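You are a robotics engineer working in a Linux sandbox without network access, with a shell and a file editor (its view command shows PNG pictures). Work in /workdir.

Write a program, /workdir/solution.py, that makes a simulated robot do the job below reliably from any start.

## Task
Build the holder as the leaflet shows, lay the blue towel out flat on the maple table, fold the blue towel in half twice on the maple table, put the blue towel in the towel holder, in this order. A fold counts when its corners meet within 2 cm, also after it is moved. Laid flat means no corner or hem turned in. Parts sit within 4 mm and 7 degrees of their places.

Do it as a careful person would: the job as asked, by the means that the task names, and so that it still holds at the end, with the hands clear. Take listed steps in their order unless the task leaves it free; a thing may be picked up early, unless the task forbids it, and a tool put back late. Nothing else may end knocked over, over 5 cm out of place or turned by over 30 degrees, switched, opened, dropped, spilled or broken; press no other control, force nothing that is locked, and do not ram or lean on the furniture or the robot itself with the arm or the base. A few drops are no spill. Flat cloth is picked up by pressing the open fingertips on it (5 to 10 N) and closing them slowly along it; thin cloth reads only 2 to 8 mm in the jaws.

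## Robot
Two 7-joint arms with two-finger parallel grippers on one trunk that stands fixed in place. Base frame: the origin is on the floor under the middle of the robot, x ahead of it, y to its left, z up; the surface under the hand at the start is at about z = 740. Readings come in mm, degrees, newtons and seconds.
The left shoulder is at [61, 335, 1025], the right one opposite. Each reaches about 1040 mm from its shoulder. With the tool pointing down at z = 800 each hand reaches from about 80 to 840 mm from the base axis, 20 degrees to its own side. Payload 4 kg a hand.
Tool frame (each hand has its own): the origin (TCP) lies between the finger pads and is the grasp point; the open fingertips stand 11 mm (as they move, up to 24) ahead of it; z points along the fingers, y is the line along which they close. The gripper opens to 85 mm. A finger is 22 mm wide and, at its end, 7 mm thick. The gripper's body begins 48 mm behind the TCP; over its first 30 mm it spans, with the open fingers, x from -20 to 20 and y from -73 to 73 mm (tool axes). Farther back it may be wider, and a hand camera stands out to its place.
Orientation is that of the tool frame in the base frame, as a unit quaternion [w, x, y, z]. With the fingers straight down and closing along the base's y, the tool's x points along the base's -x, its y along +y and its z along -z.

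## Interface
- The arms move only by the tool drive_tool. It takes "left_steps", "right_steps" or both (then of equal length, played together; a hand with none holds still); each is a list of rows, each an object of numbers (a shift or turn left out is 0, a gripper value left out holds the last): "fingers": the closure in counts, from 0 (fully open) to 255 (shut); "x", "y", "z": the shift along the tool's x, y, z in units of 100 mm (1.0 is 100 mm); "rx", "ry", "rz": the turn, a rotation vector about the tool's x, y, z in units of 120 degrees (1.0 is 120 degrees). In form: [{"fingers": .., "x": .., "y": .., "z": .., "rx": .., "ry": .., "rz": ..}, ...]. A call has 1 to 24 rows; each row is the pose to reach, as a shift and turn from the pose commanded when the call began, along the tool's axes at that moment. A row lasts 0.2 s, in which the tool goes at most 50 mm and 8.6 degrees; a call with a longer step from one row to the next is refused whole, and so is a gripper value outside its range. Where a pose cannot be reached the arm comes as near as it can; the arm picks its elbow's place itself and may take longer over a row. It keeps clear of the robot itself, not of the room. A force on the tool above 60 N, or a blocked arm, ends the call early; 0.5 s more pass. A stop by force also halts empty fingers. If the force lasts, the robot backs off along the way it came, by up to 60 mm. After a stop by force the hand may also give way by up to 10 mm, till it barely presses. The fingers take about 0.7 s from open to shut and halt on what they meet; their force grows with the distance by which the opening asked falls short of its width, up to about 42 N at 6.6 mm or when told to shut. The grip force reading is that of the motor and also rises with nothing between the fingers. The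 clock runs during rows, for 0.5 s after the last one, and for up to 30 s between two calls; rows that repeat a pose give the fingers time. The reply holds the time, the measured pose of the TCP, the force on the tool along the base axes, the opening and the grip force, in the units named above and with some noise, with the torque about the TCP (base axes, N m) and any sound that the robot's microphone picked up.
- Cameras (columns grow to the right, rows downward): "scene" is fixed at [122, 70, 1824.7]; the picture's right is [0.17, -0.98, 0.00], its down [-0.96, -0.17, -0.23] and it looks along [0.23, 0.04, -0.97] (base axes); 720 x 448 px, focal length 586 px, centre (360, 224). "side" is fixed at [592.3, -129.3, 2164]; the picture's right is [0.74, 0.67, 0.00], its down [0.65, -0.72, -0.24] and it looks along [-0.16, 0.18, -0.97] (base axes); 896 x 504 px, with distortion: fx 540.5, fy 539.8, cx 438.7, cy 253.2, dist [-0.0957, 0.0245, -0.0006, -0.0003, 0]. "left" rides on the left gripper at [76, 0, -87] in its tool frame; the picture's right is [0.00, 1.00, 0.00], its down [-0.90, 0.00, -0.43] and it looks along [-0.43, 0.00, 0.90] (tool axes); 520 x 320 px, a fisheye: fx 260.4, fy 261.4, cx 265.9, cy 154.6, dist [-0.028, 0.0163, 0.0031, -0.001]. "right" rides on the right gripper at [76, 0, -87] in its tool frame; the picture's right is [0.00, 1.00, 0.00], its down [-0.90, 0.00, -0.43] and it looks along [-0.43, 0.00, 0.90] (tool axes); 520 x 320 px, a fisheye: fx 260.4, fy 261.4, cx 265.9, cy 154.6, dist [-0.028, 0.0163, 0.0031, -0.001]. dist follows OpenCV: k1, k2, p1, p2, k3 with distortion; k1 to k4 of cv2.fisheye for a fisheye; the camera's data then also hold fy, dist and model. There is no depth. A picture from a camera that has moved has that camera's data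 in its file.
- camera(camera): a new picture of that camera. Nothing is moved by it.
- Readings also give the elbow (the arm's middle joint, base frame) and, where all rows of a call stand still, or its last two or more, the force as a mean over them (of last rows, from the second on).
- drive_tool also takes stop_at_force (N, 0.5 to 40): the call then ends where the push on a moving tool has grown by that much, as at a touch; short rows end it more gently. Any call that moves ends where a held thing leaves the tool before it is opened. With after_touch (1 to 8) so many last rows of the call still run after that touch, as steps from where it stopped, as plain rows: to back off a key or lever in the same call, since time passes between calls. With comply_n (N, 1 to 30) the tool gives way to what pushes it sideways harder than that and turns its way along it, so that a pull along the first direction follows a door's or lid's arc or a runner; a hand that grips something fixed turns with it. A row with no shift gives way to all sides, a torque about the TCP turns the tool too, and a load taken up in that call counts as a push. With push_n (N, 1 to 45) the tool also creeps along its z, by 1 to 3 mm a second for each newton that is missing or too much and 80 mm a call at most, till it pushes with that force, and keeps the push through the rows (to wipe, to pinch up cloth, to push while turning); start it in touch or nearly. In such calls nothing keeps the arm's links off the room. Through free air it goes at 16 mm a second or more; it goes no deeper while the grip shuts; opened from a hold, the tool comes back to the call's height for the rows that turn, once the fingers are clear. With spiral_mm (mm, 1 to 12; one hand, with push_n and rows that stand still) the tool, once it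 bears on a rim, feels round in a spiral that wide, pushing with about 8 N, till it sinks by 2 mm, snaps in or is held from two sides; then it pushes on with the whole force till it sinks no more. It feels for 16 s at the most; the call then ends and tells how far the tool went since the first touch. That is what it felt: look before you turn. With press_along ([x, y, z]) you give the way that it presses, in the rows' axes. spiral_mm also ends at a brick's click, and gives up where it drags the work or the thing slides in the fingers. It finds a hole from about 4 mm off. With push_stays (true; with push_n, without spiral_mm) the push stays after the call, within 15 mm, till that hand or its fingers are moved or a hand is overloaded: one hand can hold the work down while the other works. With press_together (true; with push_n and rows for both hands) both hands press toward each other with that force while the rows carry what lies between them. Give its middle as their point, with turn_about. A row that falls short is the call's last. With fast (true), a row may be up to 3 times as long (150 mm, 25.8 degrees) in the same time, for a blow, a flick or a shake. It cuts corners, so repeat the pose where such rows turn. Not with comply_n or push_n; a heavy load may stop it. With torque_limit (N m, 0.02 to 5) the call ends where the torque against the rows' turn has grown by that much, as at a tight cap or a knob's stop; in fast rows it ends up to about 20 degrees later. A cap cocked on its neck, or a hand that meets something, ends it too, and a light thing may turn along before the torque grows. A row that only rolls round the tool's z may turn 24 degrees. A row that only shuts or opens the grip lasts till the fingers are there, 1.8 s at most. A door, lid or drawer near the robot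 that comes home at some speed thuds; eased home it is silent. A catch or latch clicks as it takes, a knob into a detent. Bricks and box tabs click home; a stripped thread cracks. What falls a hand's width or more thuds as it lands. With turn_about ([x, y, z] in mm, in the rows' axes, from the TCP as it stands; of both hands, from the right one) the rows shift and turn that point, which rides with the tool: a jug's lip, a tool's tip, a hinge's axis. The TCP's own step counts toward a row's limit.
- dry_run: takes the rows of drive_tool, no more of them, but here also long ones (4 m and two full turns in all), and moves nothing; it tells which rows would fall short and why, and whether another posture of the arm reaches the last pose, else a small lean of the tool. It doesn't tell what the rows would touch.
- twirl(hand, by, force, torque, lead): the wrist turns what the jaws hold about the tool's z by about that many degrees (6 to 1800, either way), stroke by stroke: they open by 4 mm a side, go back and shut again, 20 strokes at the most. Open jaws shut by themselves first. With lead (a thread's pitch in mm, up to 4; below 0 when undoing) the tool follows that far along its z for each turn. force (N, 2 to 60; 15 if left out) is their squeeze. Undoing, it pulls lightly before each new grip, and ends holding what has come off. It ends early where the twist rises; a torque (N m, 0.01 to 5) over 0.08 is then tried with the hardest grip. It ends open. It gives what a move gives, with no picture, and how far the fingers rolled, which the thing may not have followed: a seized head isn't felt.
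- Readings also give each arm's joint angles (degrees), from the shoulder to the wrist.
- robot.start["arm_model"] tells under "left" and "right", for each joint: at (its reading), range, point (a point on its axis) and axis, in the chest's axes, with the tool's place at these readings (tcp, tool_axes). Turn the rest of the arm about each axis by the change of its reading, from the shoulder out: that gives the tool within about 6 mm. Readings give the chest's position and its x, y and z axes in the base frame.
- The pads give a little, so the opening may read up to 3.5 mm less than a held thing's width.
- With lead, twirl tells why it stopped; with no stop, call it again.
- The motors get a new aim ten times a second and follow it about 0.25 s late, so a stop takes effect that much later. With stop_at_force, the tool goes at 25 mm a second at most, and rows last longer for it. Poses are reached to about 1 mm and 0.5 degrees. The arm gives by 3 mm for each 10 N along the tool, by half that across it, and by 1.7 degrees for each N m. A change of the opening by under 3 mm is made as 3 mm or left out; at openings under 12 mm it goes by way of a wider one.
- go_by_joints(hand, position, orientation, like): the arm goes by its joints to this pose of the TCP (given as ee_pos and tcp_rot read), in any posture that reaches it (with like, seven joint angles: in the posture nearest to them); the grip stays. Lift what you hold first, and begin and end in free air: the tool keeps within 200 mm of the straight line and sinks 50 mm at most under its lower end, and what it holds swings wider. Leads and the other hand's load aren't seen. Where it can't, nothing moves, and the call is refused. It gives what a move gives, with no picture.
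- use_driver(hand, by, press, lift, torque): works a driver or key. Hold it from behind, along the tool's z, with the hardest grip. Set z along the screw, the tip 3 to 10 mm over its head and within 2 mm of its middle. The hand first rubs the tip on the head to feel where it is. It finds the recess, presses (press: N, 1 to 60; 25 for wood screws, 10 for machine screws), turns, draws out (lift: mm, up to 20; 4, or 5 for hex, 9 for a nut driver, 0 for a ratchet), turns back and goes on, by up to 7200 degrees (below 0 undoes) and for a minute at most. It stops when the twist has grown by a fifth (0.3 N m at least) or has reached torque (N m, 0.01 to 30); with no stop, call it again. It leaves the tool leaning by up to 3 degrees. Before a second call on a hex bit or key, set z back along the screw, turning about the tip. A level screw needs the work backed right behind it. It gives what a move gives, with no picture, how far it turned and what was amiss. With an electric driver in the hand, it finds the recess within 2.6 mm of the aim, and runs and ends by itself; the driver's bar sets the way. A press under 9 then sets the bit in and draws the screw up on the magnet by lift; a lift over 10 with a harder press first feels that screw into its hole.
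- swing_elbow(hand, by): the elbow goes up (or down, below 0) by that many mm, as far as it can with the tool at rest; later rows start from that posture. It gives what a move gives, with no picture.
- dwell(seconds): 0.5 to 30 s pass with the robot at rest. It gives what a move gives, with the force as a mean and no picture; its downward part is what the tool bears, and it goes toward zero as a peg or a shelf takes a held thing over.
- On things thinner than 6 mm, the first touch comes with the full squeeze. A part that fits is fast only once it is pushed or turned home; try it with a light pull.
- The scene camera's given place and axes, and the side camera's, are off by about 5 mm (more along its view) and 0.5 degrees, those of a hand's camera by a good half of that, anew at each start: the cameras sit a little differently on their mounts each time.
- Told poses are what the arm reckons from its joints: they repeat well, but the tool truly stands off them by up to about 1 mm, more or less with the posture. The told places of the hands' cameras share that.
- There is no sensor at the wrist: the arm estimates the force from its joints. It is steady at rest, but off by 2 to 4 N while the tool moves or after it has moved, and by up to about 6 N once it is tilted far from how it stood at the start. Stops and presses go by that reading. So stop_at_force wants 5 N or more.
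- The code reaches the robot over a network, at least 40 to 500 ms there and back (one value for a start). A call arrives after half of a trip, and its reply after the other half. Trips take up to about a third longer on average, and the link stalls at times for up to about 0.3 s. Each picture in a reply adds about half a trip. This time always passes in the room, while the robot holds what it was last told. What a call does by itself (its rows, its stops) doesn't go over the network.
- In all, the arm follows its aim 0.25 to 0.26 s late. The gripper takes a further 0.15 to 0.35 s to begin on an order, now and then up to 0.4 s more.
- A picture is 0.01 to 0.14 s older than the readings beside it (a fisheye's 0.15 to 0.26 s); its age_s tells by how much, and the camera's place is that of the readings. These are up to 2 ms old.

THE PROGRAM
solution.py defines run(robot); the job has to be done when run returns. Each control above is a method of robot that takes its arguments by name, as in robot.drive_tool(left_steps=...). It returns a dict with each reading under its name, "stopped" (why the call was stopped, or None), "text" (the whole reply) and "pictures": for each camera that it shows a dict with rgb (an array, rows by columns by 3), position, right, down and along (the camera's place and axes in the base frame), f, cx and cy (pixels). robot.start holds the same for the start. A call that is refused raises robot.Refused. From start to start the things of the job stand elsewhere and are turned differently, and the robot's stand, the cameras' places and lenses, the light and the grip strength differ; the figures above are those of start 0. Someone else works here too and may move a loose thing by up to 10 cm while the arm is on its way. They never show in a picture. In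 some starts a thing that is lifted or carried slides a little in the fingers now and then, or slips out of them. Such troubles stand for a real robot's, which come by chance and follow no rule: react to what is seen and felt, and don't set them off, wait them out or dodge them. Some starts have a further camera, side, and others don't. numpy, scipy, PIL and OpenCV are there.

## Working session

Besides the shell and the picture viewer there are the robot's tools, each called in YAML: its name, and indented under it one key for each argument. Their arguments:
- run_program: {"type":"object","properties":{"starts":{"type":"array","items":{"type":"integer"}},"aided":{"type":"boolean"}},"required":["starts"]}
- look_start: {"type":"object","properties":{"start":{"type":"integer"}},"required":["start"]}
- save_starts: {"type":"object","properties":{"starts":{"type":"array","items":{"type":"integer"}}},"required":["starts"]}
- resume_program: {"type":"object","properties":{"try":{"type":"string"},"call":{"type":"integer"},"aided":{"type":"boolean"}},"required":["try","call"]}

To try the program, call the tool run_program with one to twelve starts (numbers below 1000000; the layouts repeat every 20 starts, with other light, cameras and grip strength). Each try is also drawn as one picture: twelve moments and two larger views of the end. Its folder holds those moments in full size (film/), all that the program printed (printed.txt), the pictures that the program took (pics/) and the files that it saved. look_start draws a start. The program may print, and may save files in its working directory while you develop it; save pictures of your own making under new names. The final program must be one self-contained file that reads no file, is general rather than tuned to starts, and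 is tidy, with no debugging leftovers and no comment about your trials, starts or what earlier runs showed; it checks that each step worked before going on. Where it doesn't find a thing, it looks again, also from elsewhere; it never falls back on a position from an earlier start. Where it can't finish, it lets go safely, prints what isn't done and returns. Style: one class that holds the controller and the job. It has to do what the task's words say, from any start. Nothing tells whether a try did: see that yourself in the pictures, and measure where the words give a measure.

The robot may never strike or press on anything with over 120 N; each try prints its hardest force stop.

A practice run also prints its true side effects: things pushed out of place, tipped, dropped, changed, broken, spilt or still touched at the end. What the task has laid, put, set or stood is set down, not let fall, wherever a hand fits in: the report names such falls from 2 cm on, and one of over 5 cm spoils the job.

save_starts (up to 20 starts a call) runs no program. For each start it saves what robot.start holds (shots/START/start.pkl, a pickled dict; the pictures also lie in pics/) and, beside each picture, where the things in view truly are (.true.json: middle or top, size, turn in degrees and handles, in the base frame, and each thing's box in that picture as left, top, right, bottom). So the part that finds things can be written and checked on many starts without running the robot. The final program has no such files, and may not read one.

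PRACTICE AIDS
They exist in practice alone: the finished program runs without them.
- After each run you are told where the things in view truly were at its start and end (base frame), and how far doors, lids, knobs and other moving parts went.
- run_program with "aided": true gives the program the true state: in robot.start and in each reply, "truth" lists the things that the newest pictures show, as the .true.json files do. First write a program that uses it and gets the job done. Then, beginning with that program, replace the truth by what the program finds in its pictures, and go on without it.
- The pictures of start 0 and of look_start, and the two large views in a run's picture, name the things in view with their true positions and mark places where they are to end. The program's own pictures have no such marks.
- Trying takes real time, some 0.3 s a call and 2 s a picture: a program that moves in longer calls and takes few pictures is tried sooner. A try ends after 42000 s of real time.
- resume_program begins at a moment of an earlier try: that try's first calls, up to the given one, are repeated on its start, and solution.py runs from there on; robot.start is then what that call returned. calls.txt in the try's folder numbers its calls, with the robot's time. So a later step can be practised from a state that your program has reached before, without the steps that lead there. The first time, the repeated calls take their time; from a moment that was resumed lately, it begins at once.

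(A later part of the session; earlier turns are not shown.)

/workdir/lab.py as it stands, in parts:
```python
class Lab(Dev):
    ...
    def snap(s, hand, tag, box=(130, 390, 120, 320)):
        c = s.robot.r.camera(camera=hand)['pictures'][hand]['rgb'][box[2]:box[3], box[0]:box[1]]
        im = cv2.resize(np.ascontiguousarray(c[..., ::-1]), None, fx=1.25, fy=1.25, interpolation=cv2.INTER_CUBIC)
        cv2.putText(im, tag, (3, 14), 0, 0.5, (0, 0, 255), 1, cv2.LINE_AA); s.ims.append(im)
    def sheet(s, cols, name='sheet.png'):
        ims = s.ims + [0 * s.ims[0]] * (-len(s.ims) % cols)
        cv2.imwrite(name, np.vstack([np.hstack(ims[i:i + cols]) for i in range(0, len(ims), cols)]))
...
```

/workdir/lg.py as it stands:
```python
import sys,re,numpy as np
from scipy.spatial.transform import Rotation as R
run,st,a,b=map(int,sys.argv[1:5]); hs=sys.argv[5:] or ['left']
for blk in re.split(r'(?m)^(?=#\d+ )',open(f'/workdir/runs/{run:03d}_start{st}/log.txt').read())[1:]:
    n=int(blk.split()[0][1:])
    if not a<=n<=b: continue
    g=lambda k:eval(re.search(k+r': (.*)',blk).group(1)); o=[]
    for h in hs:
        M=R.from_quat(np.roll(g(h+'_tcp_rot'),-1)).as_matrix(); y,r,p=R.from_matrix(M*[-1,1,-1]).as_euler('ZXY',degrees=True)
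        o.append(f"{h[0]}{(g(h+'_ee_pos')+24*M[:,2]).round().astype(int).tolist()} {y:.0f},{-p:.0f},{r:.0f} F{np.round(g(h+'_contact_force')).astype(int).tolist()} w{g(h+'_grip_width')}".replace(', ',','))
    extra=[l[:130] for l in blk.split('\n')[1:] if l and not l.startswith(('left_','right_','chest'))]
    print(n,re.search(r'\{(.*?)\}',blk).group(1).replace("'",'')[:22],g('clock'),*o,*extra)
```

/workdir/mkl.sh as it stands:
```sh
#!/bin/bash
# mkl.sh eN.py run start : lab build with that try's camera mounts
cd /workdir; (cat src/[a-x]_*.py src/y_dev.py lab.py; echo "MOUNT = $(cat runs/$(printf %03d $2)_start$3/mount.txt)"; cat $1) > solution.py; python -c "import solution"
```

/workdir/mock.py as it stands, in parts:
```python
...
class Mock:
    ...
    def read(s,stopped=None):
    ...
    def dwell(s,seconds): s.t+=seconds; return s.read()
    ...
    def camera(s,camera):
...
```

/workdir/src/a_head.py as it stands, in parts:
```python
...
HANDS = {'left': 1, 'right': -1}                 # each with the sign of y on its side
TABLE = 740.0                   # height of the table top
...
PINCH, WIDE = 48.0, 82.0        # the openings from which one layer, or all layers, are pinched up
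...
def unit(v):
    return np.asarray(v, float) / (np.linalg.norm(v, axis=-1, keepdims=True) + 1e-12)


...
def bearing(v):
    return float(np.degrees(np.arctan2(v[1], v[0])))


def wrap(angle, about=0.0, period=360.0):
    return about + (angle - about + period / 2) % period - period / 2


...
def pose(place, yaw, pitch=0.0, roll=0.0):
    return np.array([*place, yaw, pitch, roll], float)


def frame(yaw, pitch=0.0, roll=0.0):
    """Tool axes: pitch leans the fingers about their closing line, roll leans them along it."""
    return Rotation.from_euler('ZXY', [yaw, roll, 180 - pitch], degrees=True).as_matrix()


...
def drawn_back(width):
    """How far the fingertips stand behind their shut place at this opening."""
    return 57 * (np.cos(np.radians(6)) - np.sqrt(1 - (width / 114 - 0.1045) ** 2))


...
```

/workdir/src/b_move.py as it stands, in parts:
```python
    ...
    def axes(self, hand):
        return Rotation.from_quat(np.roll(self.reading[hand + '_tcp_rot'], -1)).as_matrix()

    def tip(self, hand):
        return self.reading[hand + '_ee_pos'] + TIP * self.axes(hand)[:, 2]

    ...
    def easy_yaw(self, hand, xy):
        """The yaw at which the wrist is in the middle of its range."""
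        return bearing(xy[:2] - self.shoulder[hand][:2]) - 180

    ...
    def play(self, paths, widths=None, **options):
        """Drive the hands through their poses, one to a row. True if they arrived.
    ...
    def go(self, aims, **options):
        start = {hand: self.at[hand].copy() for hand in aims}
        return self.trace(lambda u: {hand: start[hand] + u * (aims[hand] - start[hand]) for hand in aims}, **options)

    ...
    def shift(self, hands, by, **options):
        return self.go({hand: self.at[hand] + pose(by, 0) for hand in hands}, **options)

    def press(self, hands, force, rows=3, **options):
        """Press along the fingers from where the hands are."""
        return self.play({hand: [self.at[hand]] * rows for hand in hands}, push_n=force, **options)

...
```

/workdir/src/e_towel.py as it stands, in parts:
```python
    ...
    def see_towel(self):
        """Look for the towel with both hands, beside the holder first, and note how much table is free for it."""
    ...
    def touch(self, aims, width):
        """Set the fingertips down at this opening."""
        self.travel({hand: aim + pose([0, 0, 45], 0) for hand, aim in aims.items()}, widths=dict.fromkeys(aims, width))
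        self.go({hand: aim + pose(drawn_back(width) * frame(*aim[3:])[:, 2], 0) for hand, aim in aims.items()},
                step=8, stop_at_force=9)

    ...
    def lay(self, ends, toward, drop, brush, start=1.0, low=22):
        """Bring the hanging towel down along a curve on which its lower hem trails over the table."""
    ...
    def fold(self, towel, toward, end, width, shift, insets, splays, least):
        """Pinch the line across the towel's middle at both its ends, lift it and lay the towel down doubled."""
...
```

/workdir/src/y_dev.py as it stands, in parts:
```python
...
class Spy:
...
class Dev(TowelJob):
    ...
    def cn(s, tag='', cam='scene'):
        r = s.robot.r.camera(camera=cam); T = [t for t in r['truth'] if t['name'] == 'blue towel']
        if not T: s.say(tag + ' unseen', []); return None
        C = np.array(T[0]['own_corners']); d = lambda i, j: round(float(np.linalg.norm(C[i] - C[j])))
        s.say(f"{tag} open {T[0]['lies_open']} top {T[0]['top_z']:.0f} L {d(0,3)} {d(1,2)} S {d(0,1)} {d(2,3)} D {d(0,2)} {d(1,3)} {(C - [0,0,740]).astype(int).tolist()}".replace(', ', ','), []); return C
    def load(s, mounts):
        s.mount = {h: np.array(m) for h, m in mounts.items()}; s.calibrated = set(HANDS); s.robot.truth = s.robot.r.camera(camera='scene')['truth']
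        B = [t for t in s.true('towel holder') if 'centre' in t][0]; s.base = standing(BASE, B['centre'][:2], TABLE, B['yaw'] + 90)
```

View /workdir/v/a.png

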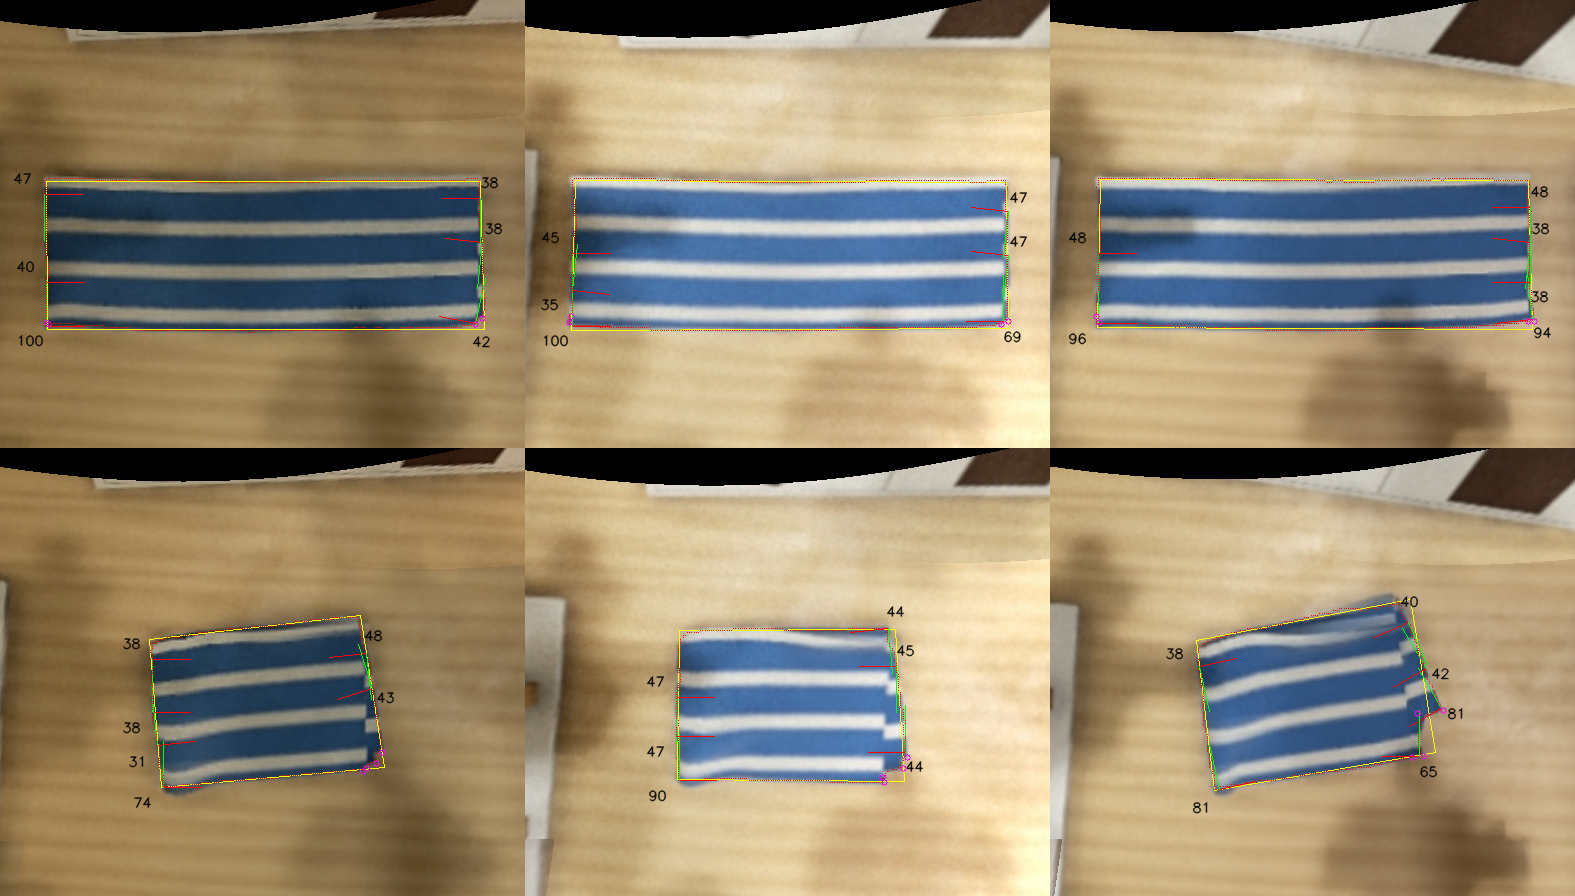

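```bash
cd /workdir; cat >> lab.py <<'EOF'
    def C(s): return np.array([t for t in s.robot.r.camera(camera='scene')['truth'] if t['name'] == 'blue towel'][0]['own_corners'])
    def close(s, hands, start, end, push, rows=8):
        widths = np.interp(np.arange(1, rows + 4), [0, rows], [start, end])
        paths = {h: [s.at[h] + pose((drawn_back(w) - drawn_back(start)) * s.axes(h)[:, 2], 0) for w in widths] for h in hands}
        return s.play(paths, dict.fromkeys(hands, widths), push_n=push)
def LL(c): return np.array([np.linalg.norm(c[0] - c[3]), np.linalg.norm(c[1] - c[2])]).round()
EOF
cat > e44.py <<'EOF'
def run(robot):
    J = Lab(Spy(robot)); J.load(MOUNT); c = J.C(); y0 = c[:, 1].mean()
    for width, force, x, dy, rows, stages in ((82, 7, 358, -8, 8, (0,)), (82, 7, 358, -8, 2, (70, 55, 40, 25, 12, 0)), (82, 7, 370, -8, 8, (0,)), (82, 7, 370, 3, 8, (0,)), (82, 3, 370, -8, 8, (0,)),
                                       (82, 12, 370, -8, 8, (0,)), (82, 7, 370, -8, 20, (0,)), (82, 7, 382, -8, 8, (0,))):
        aims = {'left': pose([458, y0 + dy, TABLE + 11 * np.sin(np.radians(28))], -180, 28), 'right': pose([x, y0 + dy, TABLE], 0, 0)}
        for h in aims: aims[h][3] = wrap(aims[h][3], J.easy_yaw(h, aims[h][:2]))
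        if J.at['left'][2] > 800: J.touch(aims, width)
        else: J.go({h: a + pose([0, 0, 14], 0) for h, a in aims.items()}, widths=dict.fromkeys(aims, width), hold=2); J.go({h: a + pose(drawn_back(width) * frame(*a[3:])[:, 2], 0) for h, a in aims.items()}, step=8, stop_at_force=9)
        J.press(HANDS, force); a = J.C(); w = width; out = []
        for st in stages:
            J.close(HANDS, w, st, force, rows); w = st; b = J.C(); out.append(LL(a) - LL(b)); J.snap('right', f'{force} {x} {dy} w{st} {out[-1]}')
        ws = J.width('left'), J.width('right')
        J.close(HANDS, 0, width, 4); J.shift(HANDS, [0, 0, 14]); d = J.C()
        print(width, force, x, dy, rows, 'before', LL(a), 'gathered', *out, ws, (b - a)[:, :2].ravel(), 'after', LL(d), d[:, :2].ravel())
    J.sheet(5)
EOF
grep -n "def fold" -A14 src/e_towel.py | grep yaw; grep -A3 -m1 "^STRIP" runs/058_start153/say.txt | cut -c1-200; python lg.py 58 153 197 202 left right; ./mkl.sh e44.py 58 153
```

```text
168-            yaw = wrap(bearing(-side * line), self.easy_yaw(hand, xy))
169-            aims[hand] = pose([*xy, z], yaw, splay)
170-            ends[hand] = pose([*(end + offset * abs(toward[::-1])), z], 90 * round(yaw / 90), splay)
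193-        toward, drop = heading(self.base.yaw), PACKET[0] - WIDE - flap
197-        turn = wrap(self.base.yaw - bearing(way))
198-        yaw = wrap(self.base.yaw + 90, (self.easy_yaw(hand, place) + self.easy_yaw(hand, xy) + turn) / 2, 180)
199-        end = self.footing(hand, place, yaw, z=TABLE + BASE[2] + 4)
200-        leading = end + pose([0, 0, 0], 0, 0, -14 * heading(yaw + 90) @ toward)
STRIP #195 t404(1155) 
closed #200 t425(1227)  l: [458.4 255.  746.2] F[0.5, 0.8, 6.7] w8.8 r: [358.7 256.2 743.7] F[-0.1, 1.5, 7.4] w4.9
pinched #202 t428(1251)  l: [457.3 254.1 783.1] F[0.3, -1.4, -1.8] w3.6 r: [358.1 254.4 778.2] F[-0.7, -0.4, -1.6] w4.3
hung open 0.06 top 955 L 28 39 S 27 13 D 41 32 [[366,251,17],[348,250,37],[340,283,18],[348,273,15]] #203 t431(1273) 
197  411.4 l[459,255,790] -180,28,0 F[0,0,0] w82.4 r[357,255,786] 0,-0,0 F[0,1,-2] w82.1 left joints allow a turn about the tool's z of: [240.0, -170.0] right joints allow a turn about the tool's z of: [320.0, -70.0]
198 stop_at_force: 9 414.4 l[454,252,736] 180,28,0 F[-1,-1,3] w82.4 r[358,254,731] 0,-0,0 F[-2,0,5] w82.4 left joints allow a turn about the tool's z of: [230.0, -180.0] right joints allow a turn about the tool's z of: [320.0, -80.0]
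199 push_n: 7 415.7 l[454,254,735] 180,28,-0 F[1,-2,6] w82.8 r[358,254,731] 0,0,0 F[-1,0,8] w82.8 left joints allow a turn about the tool's z of: [230.0, -180.0] right joints allow a turn about the tool's z of: [320.0, -80.0]
200 push_n: 7 424.8 l[458,255,746] 180,28,0 F[0,1,7] w8.8 r[359,256,744] -0,-0,1 F[0,2,7] w4.9 left joints allow a turn about the tool's z of: [230.0, -180.0] right joints allow a turn about the tool's z of: [320.0, -80.0]
201  426.6 l[458,254,748] 180,28,0 F[1,0,1] w4.3 r[359,255,744] -0,-0,1 F[0,2,4] w4.9 left joints allow a turn about the tool's z of: [230.0, -180.0] right joints allow a turn about the tool's z of: [320.0, -80.0]
202  428.1 l[457,254,783] -180,28,0 F[0,-1,-2] w3.6 r[358,254,778] -0,-0,0 F[-1,0,-2] w4.3 left joints allow a turn about the tool's z of: [230.0, -170.0] right joints allow a turn about the tool's z of: [320.0, -80.0]
```

resume_program:
  try: "058_start153"
  call: 195
  aided: true

```text
start 153: the program ran to its end; ended at 565 s after 98 calls; force stops 0; side effects: none; picture: runs/059_start153/film.png
truly, at the start (base frame, mm): towel holder middle [407.0, -124.0, 749.0], turned -103.0 degrees; side slat middle [367.0, 609.0, 782.0], turned -94.0 degrees; side slat middle [364.0, 569.0, 782.0], turned -94.0 degrees; cross slat middle [361.0, 529.0, 786.0], turned -94.0 degrees; blue towel middle [382.0, 236.0, 761.0], its own corners [[458.0, 146.0, 741.0], [402.0, 233.0, 741.0], [352.0, 397.0, 741.0], [470.0, 241.0, 741.0]], 27% lying open; maple table top [585.0, 220.0, 740.0], turned -90.0 degrees; towel holder top [389.0, -120.0, 759.0], turned -103.0 degrees; slat board middle [364.0, 569.0, 754.0], turned -94.0 degrees; towel holder leaflet middle [692.0, 206.0, 873.0], turned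 -90.0 degrees
truly, at the end (base frame, mm): towel holder middle [407.0, -124.0, 749.0], turned -103.0 degrees; side slat middle [385.0, -220.0, 777.0], turned -103.0 degrees; side slat middle [429.0, -29.0, 777.0], turned -103.0 degrees; cross slat middle [515.0, -149.0, 793.0], turned -13.0 degrees; blue towel middle [425.0, 258.0, 746.0], its own corners [[412.0, 77.0, 741.0], [399.0, 87.0, 742.0], [412.0, 434.0, 749.0], [410.0, 434.0, 741.0]], 43% lying open; maple table top [585.0, 220.0, 740.0], turned -90.0 degrees; towel holder top [390.0, -120.0, 759.0], turned -103.0 degrees; towel holder leaflet middle [692.0, 206.0, 873.0], turned -90.0 degrees; slat board middle [364.0, 570.0, 754.0], turned -94.0 degrees; faucet base middle [905.0, 220.0, 798.0], turned -90.0 degrees
82 7 358 -8 8 before [396. 392.] gathered [75. 78.] (3.6, 5.2) [  2.  38.   2.  41.   5. -37.   0. -37.] after [390. 384.] [357.  65. 354.  72. 353. 456. 354. 455.]
82 7 358 -8 2 before [390. 384.] gathered [7. 9.] [29. 30.] [38. 39.] [55. 57.] [66. 69.] [69. 72.] (4.0, 7.6) [ -3.  34.  -4.  38.   3. -34.   2. -35.] after [389. 381.] [363.  62. 358.  72. 357. 453. 357. 451.]
82 7 370 -8 8 before [389. 381.] gathered [71. 73.] (3.6, 4.9) [  3.  38.   2.  40.  10. -33.  10. -33.] after [387. 379.] [374.  62. 367.  73. 374. 452. 373. 449.]
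82 7 370 3 8 before [387. 379.] gathered [69. 70.] (4.0, 8.5) [  3.  38.   3.  38.  -2. -32.  -1. -31.] after [385. 376.] [386.  65. 378.  75. 374. 451. 374. 450.]
82 3 370 -8 8 before [385. 376.] gathered [66. 70.] (3.6, 7.6) [ -2.  33.  -3.  36.   3. -34.   2. -33.] after [377. 364.] [387.  68. 377.  82. 381. 446. 380. 445.]
82 12 370 -8 8 before [377. 364.] gathered [68. 69.] (3.6, 8.5) [ -1.  36.  -2.  38.   7. -31.   7. -32.] after [373. 361.] [397.  70. 384.  84. 394. 445. 392. 443.]
82 7 370 -8 20 before [373. 361.] gathered [73. 76.] (3.2, 4.0) [  6.  39.   5.  38.  10. -38.   9. -34.] after [364. 350.] [404.  73. 391.  86. 405. 436. 403. 437.]
82 7 382 -8 8 before [365. 351.] gathered [77. 77.] (3.2, 3.6) [  2.  38.   1.  39.   7. -39.   7. -39.] after [357. 347.] [412.  77. 399.  87. 412. 434. 410. 434.]
```

```bash
cd /workdir; cat >> lab.py <<'EOF'
def variant(V):
    import os
    for i in range(len(V)):
        try: os.mkdir(f'/tmp/variants/{i}'); print('VARIANT', V[i]); return V[i]
        except FileExistsError: pass
def show(tag, c): print(f'{tag:8s} {c[0].astype(int).tolist()} c1{(c[1]-c[0]).astype(int).tolist()} c2{(c[2]-c[0]).astype(int).tolist()} c3{(c[3]-c[0]).astype(int).tolist()} M{max(np.linalg.norm(a-b) for a in c for b in c):.0f}'.replace(', ', ','))
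EOF
sed -i 's#^cd /workdir; #cd /workdir; rm -rf /tmp/variants; mkdir -p /tmp/variants; #' mkl.sh
cat > e45.py <<'EOF'
def run(robot):
    J = Lab(Spy(robot)); J.load(MOUNT); c = J.C(); y0 = c[:, 1].mean(); show('start', c)
    x, dy, force = variant([(358, -8, 7), (372, -8, 7), (358, 0, 7)]); width = 82
    aims = {'left': pose([458, y0 + dy, TABLE + 11 * np.sin(np.radians(28))], -180, 28), 'right': pose([x, y0 + dy, TABLE], 0, 0)}
    J.touch(aims, width); J.press(HANDS, force); J.close(HANDS, width, 0, force); show('closed', J.C()); J.snap('right', f'closed {J.width("right")}')
    for up in (4, 16, 20, 30, 40, 40, 30, 0):
        J.shift(HANDS, [0, 0, up], step=10 if up < 30 else 20, hold=2 * (up < 5)); show(f'{J.tip("right")[2]-740:.0f} {J.width("right")}', J.C()); J.snap('right', f'{J.tip("right")[2]-740:.0f}')
    for cam in ('scene', 'side'):
        try: cv2.imwrite(cam + '.png', robot.camera(camera=cam)['pictures'][cam]['rgb'][..., ::-1])
        except robot.Refused: pass
    ends = {h: a + pose([0, 95, 0], 0) for h, a in aims.items()}
    J.lay(ends, np.array([0, 1.]), 154, 70, low=8); show('low', J.C()); J.snap('right', 'low')
    J.sheet(5)
EOF
./mkl.sh e45.py 58 153
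```

```text
(no output)
```

resume_program:
  try: "058_start153"
  call: 195
  aided: true

```text
start 153: the program ran to its end; ended at 451 s after 40 calls; force stops 0; side effects: dish towel is still touched; picture: runs/060_start153/film.png
truly, at the start (base frame, mm): towel holder middle [407.0, -124.0, 749.0], turned -103.0 degrees; side slat middle [367.0, 609.0, 782.0], turned -94.0 degrees; side slat middle [364.0, 569.0, 782.0], turned -94.0 degrees; cross slat middle [361.0, 529.0, 786.0], turned -94.0 degrees; blue towel middle [382.0, 236.0, 761.0], its own corners [[458.0, 146.0, 741.0], [402.0, 233.0, 741.0], [352.0, 397.0, 741.0], [470.0, 241.0, 741.0]], 27% lying open; maple table top [585.0, 220.0, 740.0], turned -90.0 degrees; towel holder top [389.0, -120.0, 759.0], turned -103.0 degrees; slat board middle [364.0, 569.0, 754.0], turned -94.0 degrees; towel holder leaflet middle [692.0, 206.0, 873.0], turned -90.0 degrees
truly, at the end (base frame, mm): towel holder middle [407.0, -124.0, 749.0], turned -103.0 degrees; side slat middle [385.0, -220.0, 777.0], turned -103.0 degrees; side slat middle [429.0, -29.0, 777.0], turned -103.0 degrees; cross slat middle [515.0, -149.0, 793.0], turned -13.0 degrees; blue towel middle [402.0, 290.0, 748.0], its own corners [[330.0, 198.0, 742.0], [321.0, 216.0, 745.0], [333.0, 214.0, 741.0], [347.0, 204.0, 742.0]], 23% lying open; maple table top [585.0, 220.0, 740.0], turned -90.0 degrees; towel holder top [390.0, -120.0, 759.0], turned -103.0 degrees; slat board middle [364.0, 570.0, 754.0], turned -94.0 degrees; towel holder leaflet middle [692.0, 206.0, 873.0], turned -90.0 degrees
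start    [348,64,741] c1[-3,6,1] c2[-1,399,7] c3[5,397,0] M399
VARIANT (358, -8, 7)
closed   [344,100,741] c1[-8,14,2] c2[5,325,8] c3[7,324,0] M325
4 5.9    [344,100,741] c1[-8,14,2] c2[5,325,8] c3[7,324,0] M325
19 4.9   [337,106,741] c1[-7,15,2] c2[10,314,8] c3[13,313,0] M314
42 4.9   [334,114,741] c1[-7,14,2] c2[13,297,8] c3[16,296,0] M297
71 4.9   [333,136,741] c1[-7,15,1] c2[12,253,8] c3[15,252,0] M253
111 4.9  [332,173,741] c1[-6,15,1] c2[11,176,5] c3[15,175,0] M176
152 4.9  [332,230,741] c1[-4,14,8] c2[12,67,1] c3[17,63,0] M68
182 4.9  [341,260,755] c1[-13,0,21] c2[6,19,1] c3[16,8,0] M37
182 4.9  [341,259,756] c1[-13,0,21] c2[5,22,1] c3[15,11,0] M37
low      [330,198,742] c1[-9,18,3] c2[3,16,-1] c3[17,7,0] M28
```

resume_program:
  try: "058_start153"
  call: 195
  aided: true

```text
start 153: the program ran to its end; ended at 447 s after 40 calls; force stops 0; side effects: dish towel is still touched; picture: runs/061_start153/film.png
truly, at the start (base frame, mm): towel holder middle [407.0, -124.0, 749.0], turned -103.0 degrees; side slat middle [367.0, 609.0, 782.0], turned -94.0 degrees; side slat middle [364.0, 569.0, 782.0], turned -94.0 degrees; cross slat middle [361.0, 529.0, 786.0], turned -94.0 degrees; blue towel middle [382.0, 236.0, 761.0], its own corners [[458.0, 146.0, 741.0], [402.0, 233.0, 741.0], [352.0, 397.0, 741.0], [470.0, 241.0, 741.0]], 27% lying open; maple table top [585.0, 220.0, 740.0], turned -90.0 degrees; towel holder top [389.0, -120.0, 759.0], turned -103.0 degrees; slat board middle [364.0, 569.0, 754.0], turned -94.0 degrees; towel holder leaflet middle [692.0, 206.0, 873.0], turned -90.0 degrees
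truly, at the end (base frame, mm): towel holder middle [407.0, -124.0, 749.0], turned -103.0 degrees; side slat middle [385.0, -220.0, 777.0], turned -103.0 degrees; side slat middle [429.0, -29.0, 777.0], turned -103.0 degrees; cross slat middle [515.0, -149.0, 793.0], turned -13.0 degrees; blue towel middle [406.0, 290.0, 748.0], its own corners [[333.0, 203.0, 742.0], [333.0, 209.0, 746.0], [339.0, 210.0, 741.0], [348.0, 201.0, 741.0]], 21% lying open; maple table top [585.0, 220.0, 740.0], turned -90.0 degrees; towel holder top [390.0, -120.0, 759.0], turned -103.0 degrees; slat board middle [364.0, 570.0, 754.0], turned -94.0 degrees; towel holder leaflet middle [692.0, 206.0, 873.0], turned -90.0 degrees
start    [348,64,741] c1[-3,6,1] c2[-1,399,7] c3[5,397,0] M399
VARIANT (372, -8, 7)
closed   [345,101,741] c1[-2,6,1] c2[5,325,8] c3[9,324,0] M325
7 5.9    [345,101,741] c1[-2,6,1] c2[5,324,8] c3[9,324,0] M324
20 4.3   [343,106,741] c1[-3,6,1] c2[5,313,8] c3[9,312,0] M313
44 4.3   [340,115,741] c1[-3,6,1] c2[6,294,8] c3[10,294,0] M294
74 4.3   [338,137,741] c1[-2,6,1] c2[6,251,8] c3[10,250,0] M251
114 4.3  [336,173,741] c1[-2,7,1] c2[6,178,6] c3[10,178,0] M178
153 4.3  [336,229,741] c1[0,6,4] c2[3,67,0] c3[7,56,0] M67
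184 4.3  [340,259,759] c1[-1,-2,10] c2[2,17,0] c3[7,7,-2] M22
184 4.3  [340,254,759] c1[-1,-1,10] c2[2,24,0] c3[8,15,-2] M27
low      [333,203,742] c1[0,6,4] c2[6,7,-1] c3[15,-2,-1] M18
```

```bash
cd /workdir; ls -ld --time-style=full-iso runs/059* runs/060* runs/061*; cat > e46.py <<'EOF'
def run(robot):
    J = Lab(Spy(robot)); J.load(MOUNT); t = J.see_towel(); show('start', J.C()); box = (110, 410, 60, 290)
    J.cn = lambda *a: None
    orig = J.shift; state = {'n': 0}
    def grip(hands, width):
        show('low', J.C()); J.snap('right', f'low {J.width("right")}', box); Lab.grip(J, hands, width); J.snap('right', 'opened', box); raise StopIteration
    J.grip = grip
    try: J.fold(t, np.array([0, 1]), np.array([t.middle[0], np.mean(J.lane) + 85]), WIDE, 6, (15, 30), (28, 0), 1.0)
    except StopIteration: pass
    del J.grip; at = J.at['right'].copy()
    J.shift(HANDS, [0, 0, 60], step=20); J.snap('right', 'up', box); show('up', J.C()); J.cn = None; Dev.cn(J, 'up')
    J.shift(['left'], [0, 150, 60]); J.go({'right': at + pose([-50, 0, 50], 0)}, widths={'right': 85}, hold=2); J.snap('right', 'side', box)
    J.robot.dwell(seconds=5); J.snap('right', 'later', box); Dev.cn(J, 'later'); print('calls', J.robot.calls)
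    J.sheet(3); print(open('say.txt').read()[-400:])
EOF
./mkl.sh e46.py 58 153
```

```text
drwxr-xr-x 4 agent agent 4096 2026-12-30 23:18:08.922982059 +0000 runs/059_start153
drwxr-xr-x 4 agent agent 4096 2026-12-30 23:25:37.202998443 +0000 runs/060_start153
drwxr-xr-x 4 agent agent 4096 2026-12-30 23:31:36.215011565 +0000 runs/061_start153
```

resume_program:
  try: "058_start153"
  call: 195
  aided: true

```text
start 153: the program ran to its end; ended at 459 s after 33 calls; force stops 0; side effects: none; picture: runs/062_start153/film.png
truly, at the start (base frame, mm): towel holder middle [407.0, -124.0, 749.0], turned -103.0 degrees; side slat middle [367.0, 609.0, 782.0], turned -94.0 degrees; side slat middle [364.0, 569.0, 782.0], turned -94.0 degrees; cross slat middle [361.0, 529.0, 786.0], turned -94.0 degrees; blue towel middle [382.0, 236.0, 761.0], its own corners [[458.0, 146.0, 741.0], [402.0, 233.0, 741.0], [352.0, 397.0, 741.0], [470.0, 241.0, 741.0]], 27% lying open; maple table top [585.0, 220.0, 740.0], turned -90.0 degrees; towel holder top [389.0, -120.0, 759.0], turned -103.0 degrees; slat board middle [364.0, 569.0, 754.0], turned -94.0 degrees; towel holder leaflet middle [692.0, 206.0, 873.0], turned -90.0 degrees
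truly, at the end (base frame, mm): towel holder middle [407.0, -124.0, 749.0], turned -103.0 degrees; side slat middle [385.0, -220.0, 777.0], turned -103.0 degrees; side slat middle [429.0, -29.0, 777.0], turned -103.0 degrees; cross slat middle [515.0, -149.0, 793.0], turned -13.0 degrees; blue towel middle [402.0, 288.0, 745.0], its own corners [[315.0, 216.0, 741.0], [318.0, 215.0, 743.0], [336.0, 205.0, 741.0], [361.0, 184.0, 741.0]], 27% lying open; maple table top [585.0, 220.0, 740.0], turned -90.0 degrees; towel holder top [390.0, -120.0, 759.0], turned -103.0 degrees; slat board middle [364.0, 570.0, 754.0], turned -94.0 degrees; towel holder leaflet middle [692.0, 206.0, 873.0], turned -90.0 degrees
start    [348,64,741] c1[-3,6,1] c2[-1,399,7] c3[5,397,0] M399
low      [312,224,741] c1[4,-1,2] c2[22,-12,0] c3[47,-33,0] M57
up       [315,216,741] c1[3,-1,2] c2[21,-11,0] c3[46,-32,0] M56
calls 22
, -0.3, -1.2] w3.6 r: [369.9 256.1 778.6] F[-0.3, -0.2, -1.9] w4.0
low #17 t444(208)  l: [459.2 351.5 756.5] F[-2.4, -2.2, 7.2] w3.6 r: [371.5 353.2 751.6] F[2.0, -0.2, 3.1] w4.0
up open 0.27 top 766 L 56 21 S 4 33 D 24 53 [[315,216,1],[318,215,3],[336,205,1],[361,184,1]] #19 t448(234) 
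later open 0.27 top 766 L 56 21 S 4 33 D 24 53 [[315,216,1],[318,215,3],[336,205,1],[361,184,1]] #22 t452(245)
```

View /workdir/runs/062_start153/sheet.png

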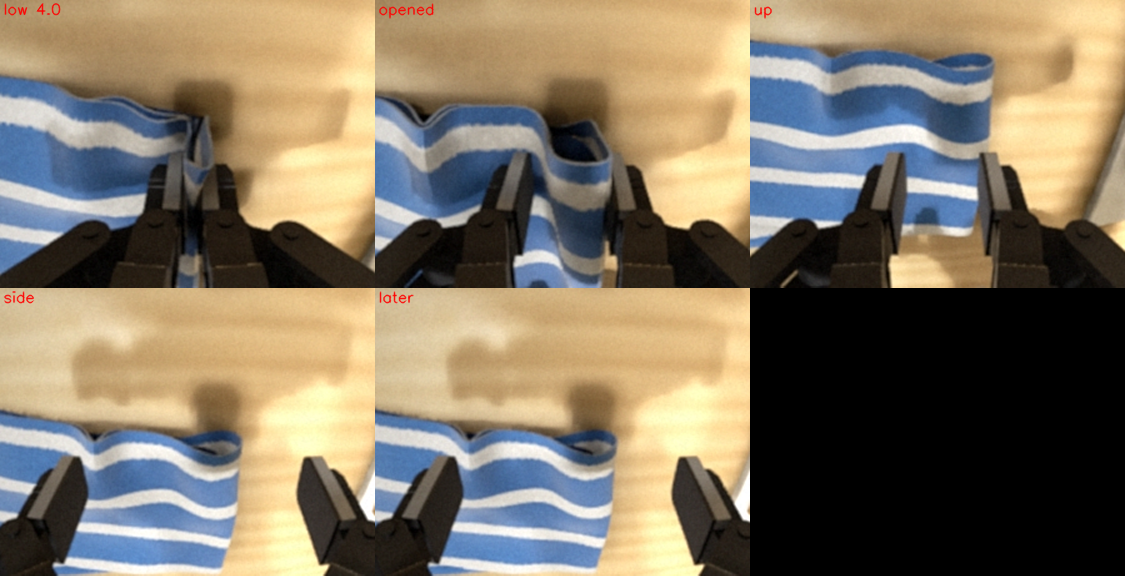

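```bash
cd /workdir; cat >> lab.py <<'EOF'
def axes_of(c):
    u = unit((c[2] + c[3] - c[0] - c[1])[:2]); return c[:, :2].mean(0), u, np.array([u[1], -u[0]])
def down(J, aims, width):
    if J.at['left'][2] > 850: return J.touch(aims, width)
    J.go({h: a + pose([0, 0, 32], 0) for h, a in aims.items()}, widths=dict.fromkeys(aims, width), hold=1)
    J.go({h: a + pose(drawn_back(width) * frame(*a[3:])[:, 2], 0) for h, a in aims.items()}, step=8, stop_at_force=9)
def stretch(J, by=8):
    m, u, v = axes_of(J.C()); m[0] = m[0]
    down(J, {'left': pose([*(m + 150 * u + 50 * v), TABLE], -180), 'right': pose([*(m - 150 * u + 50 * v), TABLE], 0)}, 30)
    J.press(HANDS, 4); J.go({h: J.at[h] + pose([*(s * by * u), 0], 0) for h, s in HANDS.items()}, step=3, push_n=4); J.shift(HANDS, [0, 0, 32])
def strip_aims(J, c, dy, inset, far=112, splay=28):
    m, u, v = axes_of(c); a = bearing(v)
    return {'left': pose([*(m + dy * u + far * v), TABLE + 11 * np.sin(np.radians(splay))], a - 180, splay), 'right': pose([*(m + dy * u + inset * v), TABLE], a, 0)}
def moved(a, b):
    m, u, v = axes_of(a); d = (b - a)[:, :2]
    return f"in {np.round(d @ u * [1, 1, -1, -1]).astype(int).tolist()} x {np.round(d @ v).astype(int).tolist()}".replace(', ', ' ')
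EOF
cat > e47.py <<'EOF'
def run(robot):
    J = Lab(Spy(robot)); J.load(MOUNT)
    for dy in (-8, 0, -4, 4, 8, -12, 12, -8, 0):
        a = J.C(); down(J, strip_aims(J, a, dy, 24), 82); J.press(HANDS, 7); J.close(HANDS, 82, 0, 7); b = J.C(); w = J.width('right')
        J.shift(HANDS, [0, 0, 4], hold=1); J.snap('right', f'{dy} {J.width("right")}', (190, 330, 120, 260)); J.ims[-1] = cv2.resize(J.ims[-1], None, fx=1.7, fy=1.7, interpolation=cv2.INTER_CUBIC)
        J.shift(HANDS, [0, 0, 20], step=10); c = J.C(); w2 = J.width('right'); J.shift(HANDS, [0, 0, -22], step=10)
        J.press(HANDS, 4); J.close(HANDS, 0, 82, 4); J.shift(HANDS, [0, 0, 32]); d = J.C()
        print(dy, LL(a), (a[1] - a[0])[:2], (a[2] - a[3])[:2], 'closed', moved(a, b), w, 'up', moved(a, c), w2, LL(d))
        stretch(J, max(3, (398 - LL(d)[0]) / 2 + 2))
    J.sheet(5)
EOF
./mkl.sh e47.py 58 153
```

```text
(no output)
```

resume_program:
  try: "058_start153"
  call: 195
  aided: true

```text
start 153: the program ran to its end; ended at 727 s after 191 calls; force stops 0; side effects: none; picture: runs/063_start153/film.png
truly, at the start (base frame, mm): towel holder middle [407.0, -124.0, 749.0], turned -103.0 degrees; side slat middle [367.0, 609.0, 782.0], turned -94.0 degrees; side slat middle [364.0, 569.0, 782.0], turned -94.0 degrees; cross slat middle [361.0, 529.0, 786.0], turned -94.0 degrees; blue towel middle [382.0, 236.0, 761.0], its own corners [[458.0, 146.0, 741.0], [402.0, 233.0, 741.0], [352.0, 397.0, 741.0], [470.0, 241.0, 741.0]], 27% lying open; maple table top [585.0, 220.0, 740.0], turned -90.0 degrees; towel holder top [389.0, -120.0, 759.0], turned -103.0 degrees; slat board middle [364.0, 569.0, 754.0], turned -94.0 degrees; towel holder leaflet middle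 [692.0, 206.0, 873.0], turned -90.0 degrees
truly, at the end (base frame, mm): towel holder middle [407.0, -124.0, 749.0], turned -103.0 degrees; side slat middle [385.0, -220.0, 777.0], turned -103.0 degrees; side slat middle [429.0, -29.0, 777.0], turned -103.0 degrees; cross slat middle [515.0, -149.0, 793.0], turned -13.0 degrees; blue towel middle [412.0, 278.0, 744.0], its own corners [[374.0, 78.0, 741.0], [366.0, 91.0, 743.0], [333.0, 457.0, 749.0], [346.0, 474.0, 741.0]], 49% lying open; maple table top [585.0, 220.0, 740.0], turned -90.0 degrees; towel holder top [390.0, -120.0, 759.0], turned -103.0 degrees; slat board middle [364.0, 570.0, 754.0], turned -94.0 degrees; towel holder leaflet middle [692.0, 206.0, 873.0], turned -90.0 degrees
-8 [397. 393.] [-3.  6.] [-6.  2.] closed in [39 40 49 46] x [0 1 -4 -4] 3.6 up in [41 44 48 46] x [-4 -4 -3 -4] 3.6 [364. 354.]
0 [395. 387.] [-4.  8.] [-6.  0.] closed in [36 35 33 32] x [17 18 8 5] 4.3 up in [30 30 33 33] x [18 19 7 5] 4.3 [391. 383.]
-4 [396. 389.] [-4.  8.] [-3.  1.] closed in [40 43 35 35] x [-5 -6 -1 -2] 3.6 up in [43 46 36 35] x [-4 -6 -1 -2] 3.6 [381. 370.]
4 [395. 386.] [-6. 10.] [-2.  1.] closed in [35 37 37 34] x [0 0 3 3] 4.0 up in [32 35 43 35] x [2 1 -3 2] 3.6 [390. 372.]
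8 [395. 379.] [-7. 10.] [-5. -6.] closed in [35 42 34 29] x [-17 -20 9 15] 3.2 up in [33 41 37 32] x [-16 -19 7 13] 3.2 [377. 351.]
-12 [395. 370.] [-11.  16.] [-10.  -9.] closed in [45 48 35 27] x [-6 -5 -21 -16] 4.0 up in [44 50 38 30] x [-2 -2 -22 -17] 4.0 [366. 332.]
12 [395. 362.] [-14.  17.] [-15. -16.] closed in [38 37 42 40] x [-13 -10 -20 -24] 6.5 up in [37 37 45 42] x [-11 -9 -22 -24] 6.5 [390. 355.]
-8 [397. 364.] [-11.  16.] [-13. -18.] closed in [38 35 28 29] x [17 18 9 10] 10.8 up in [37 35 32 32] x [18 19 11 12] 10.4 [343. 313.]
0 [397. 367.] [-10.  13.] [-14. -18.] closed in [36 37 30 32] x [-7 -5 5 2] 7.2 up in [38 39 36 37] x [-5 -3 1 -1] 4.9 [360. 330.]
```

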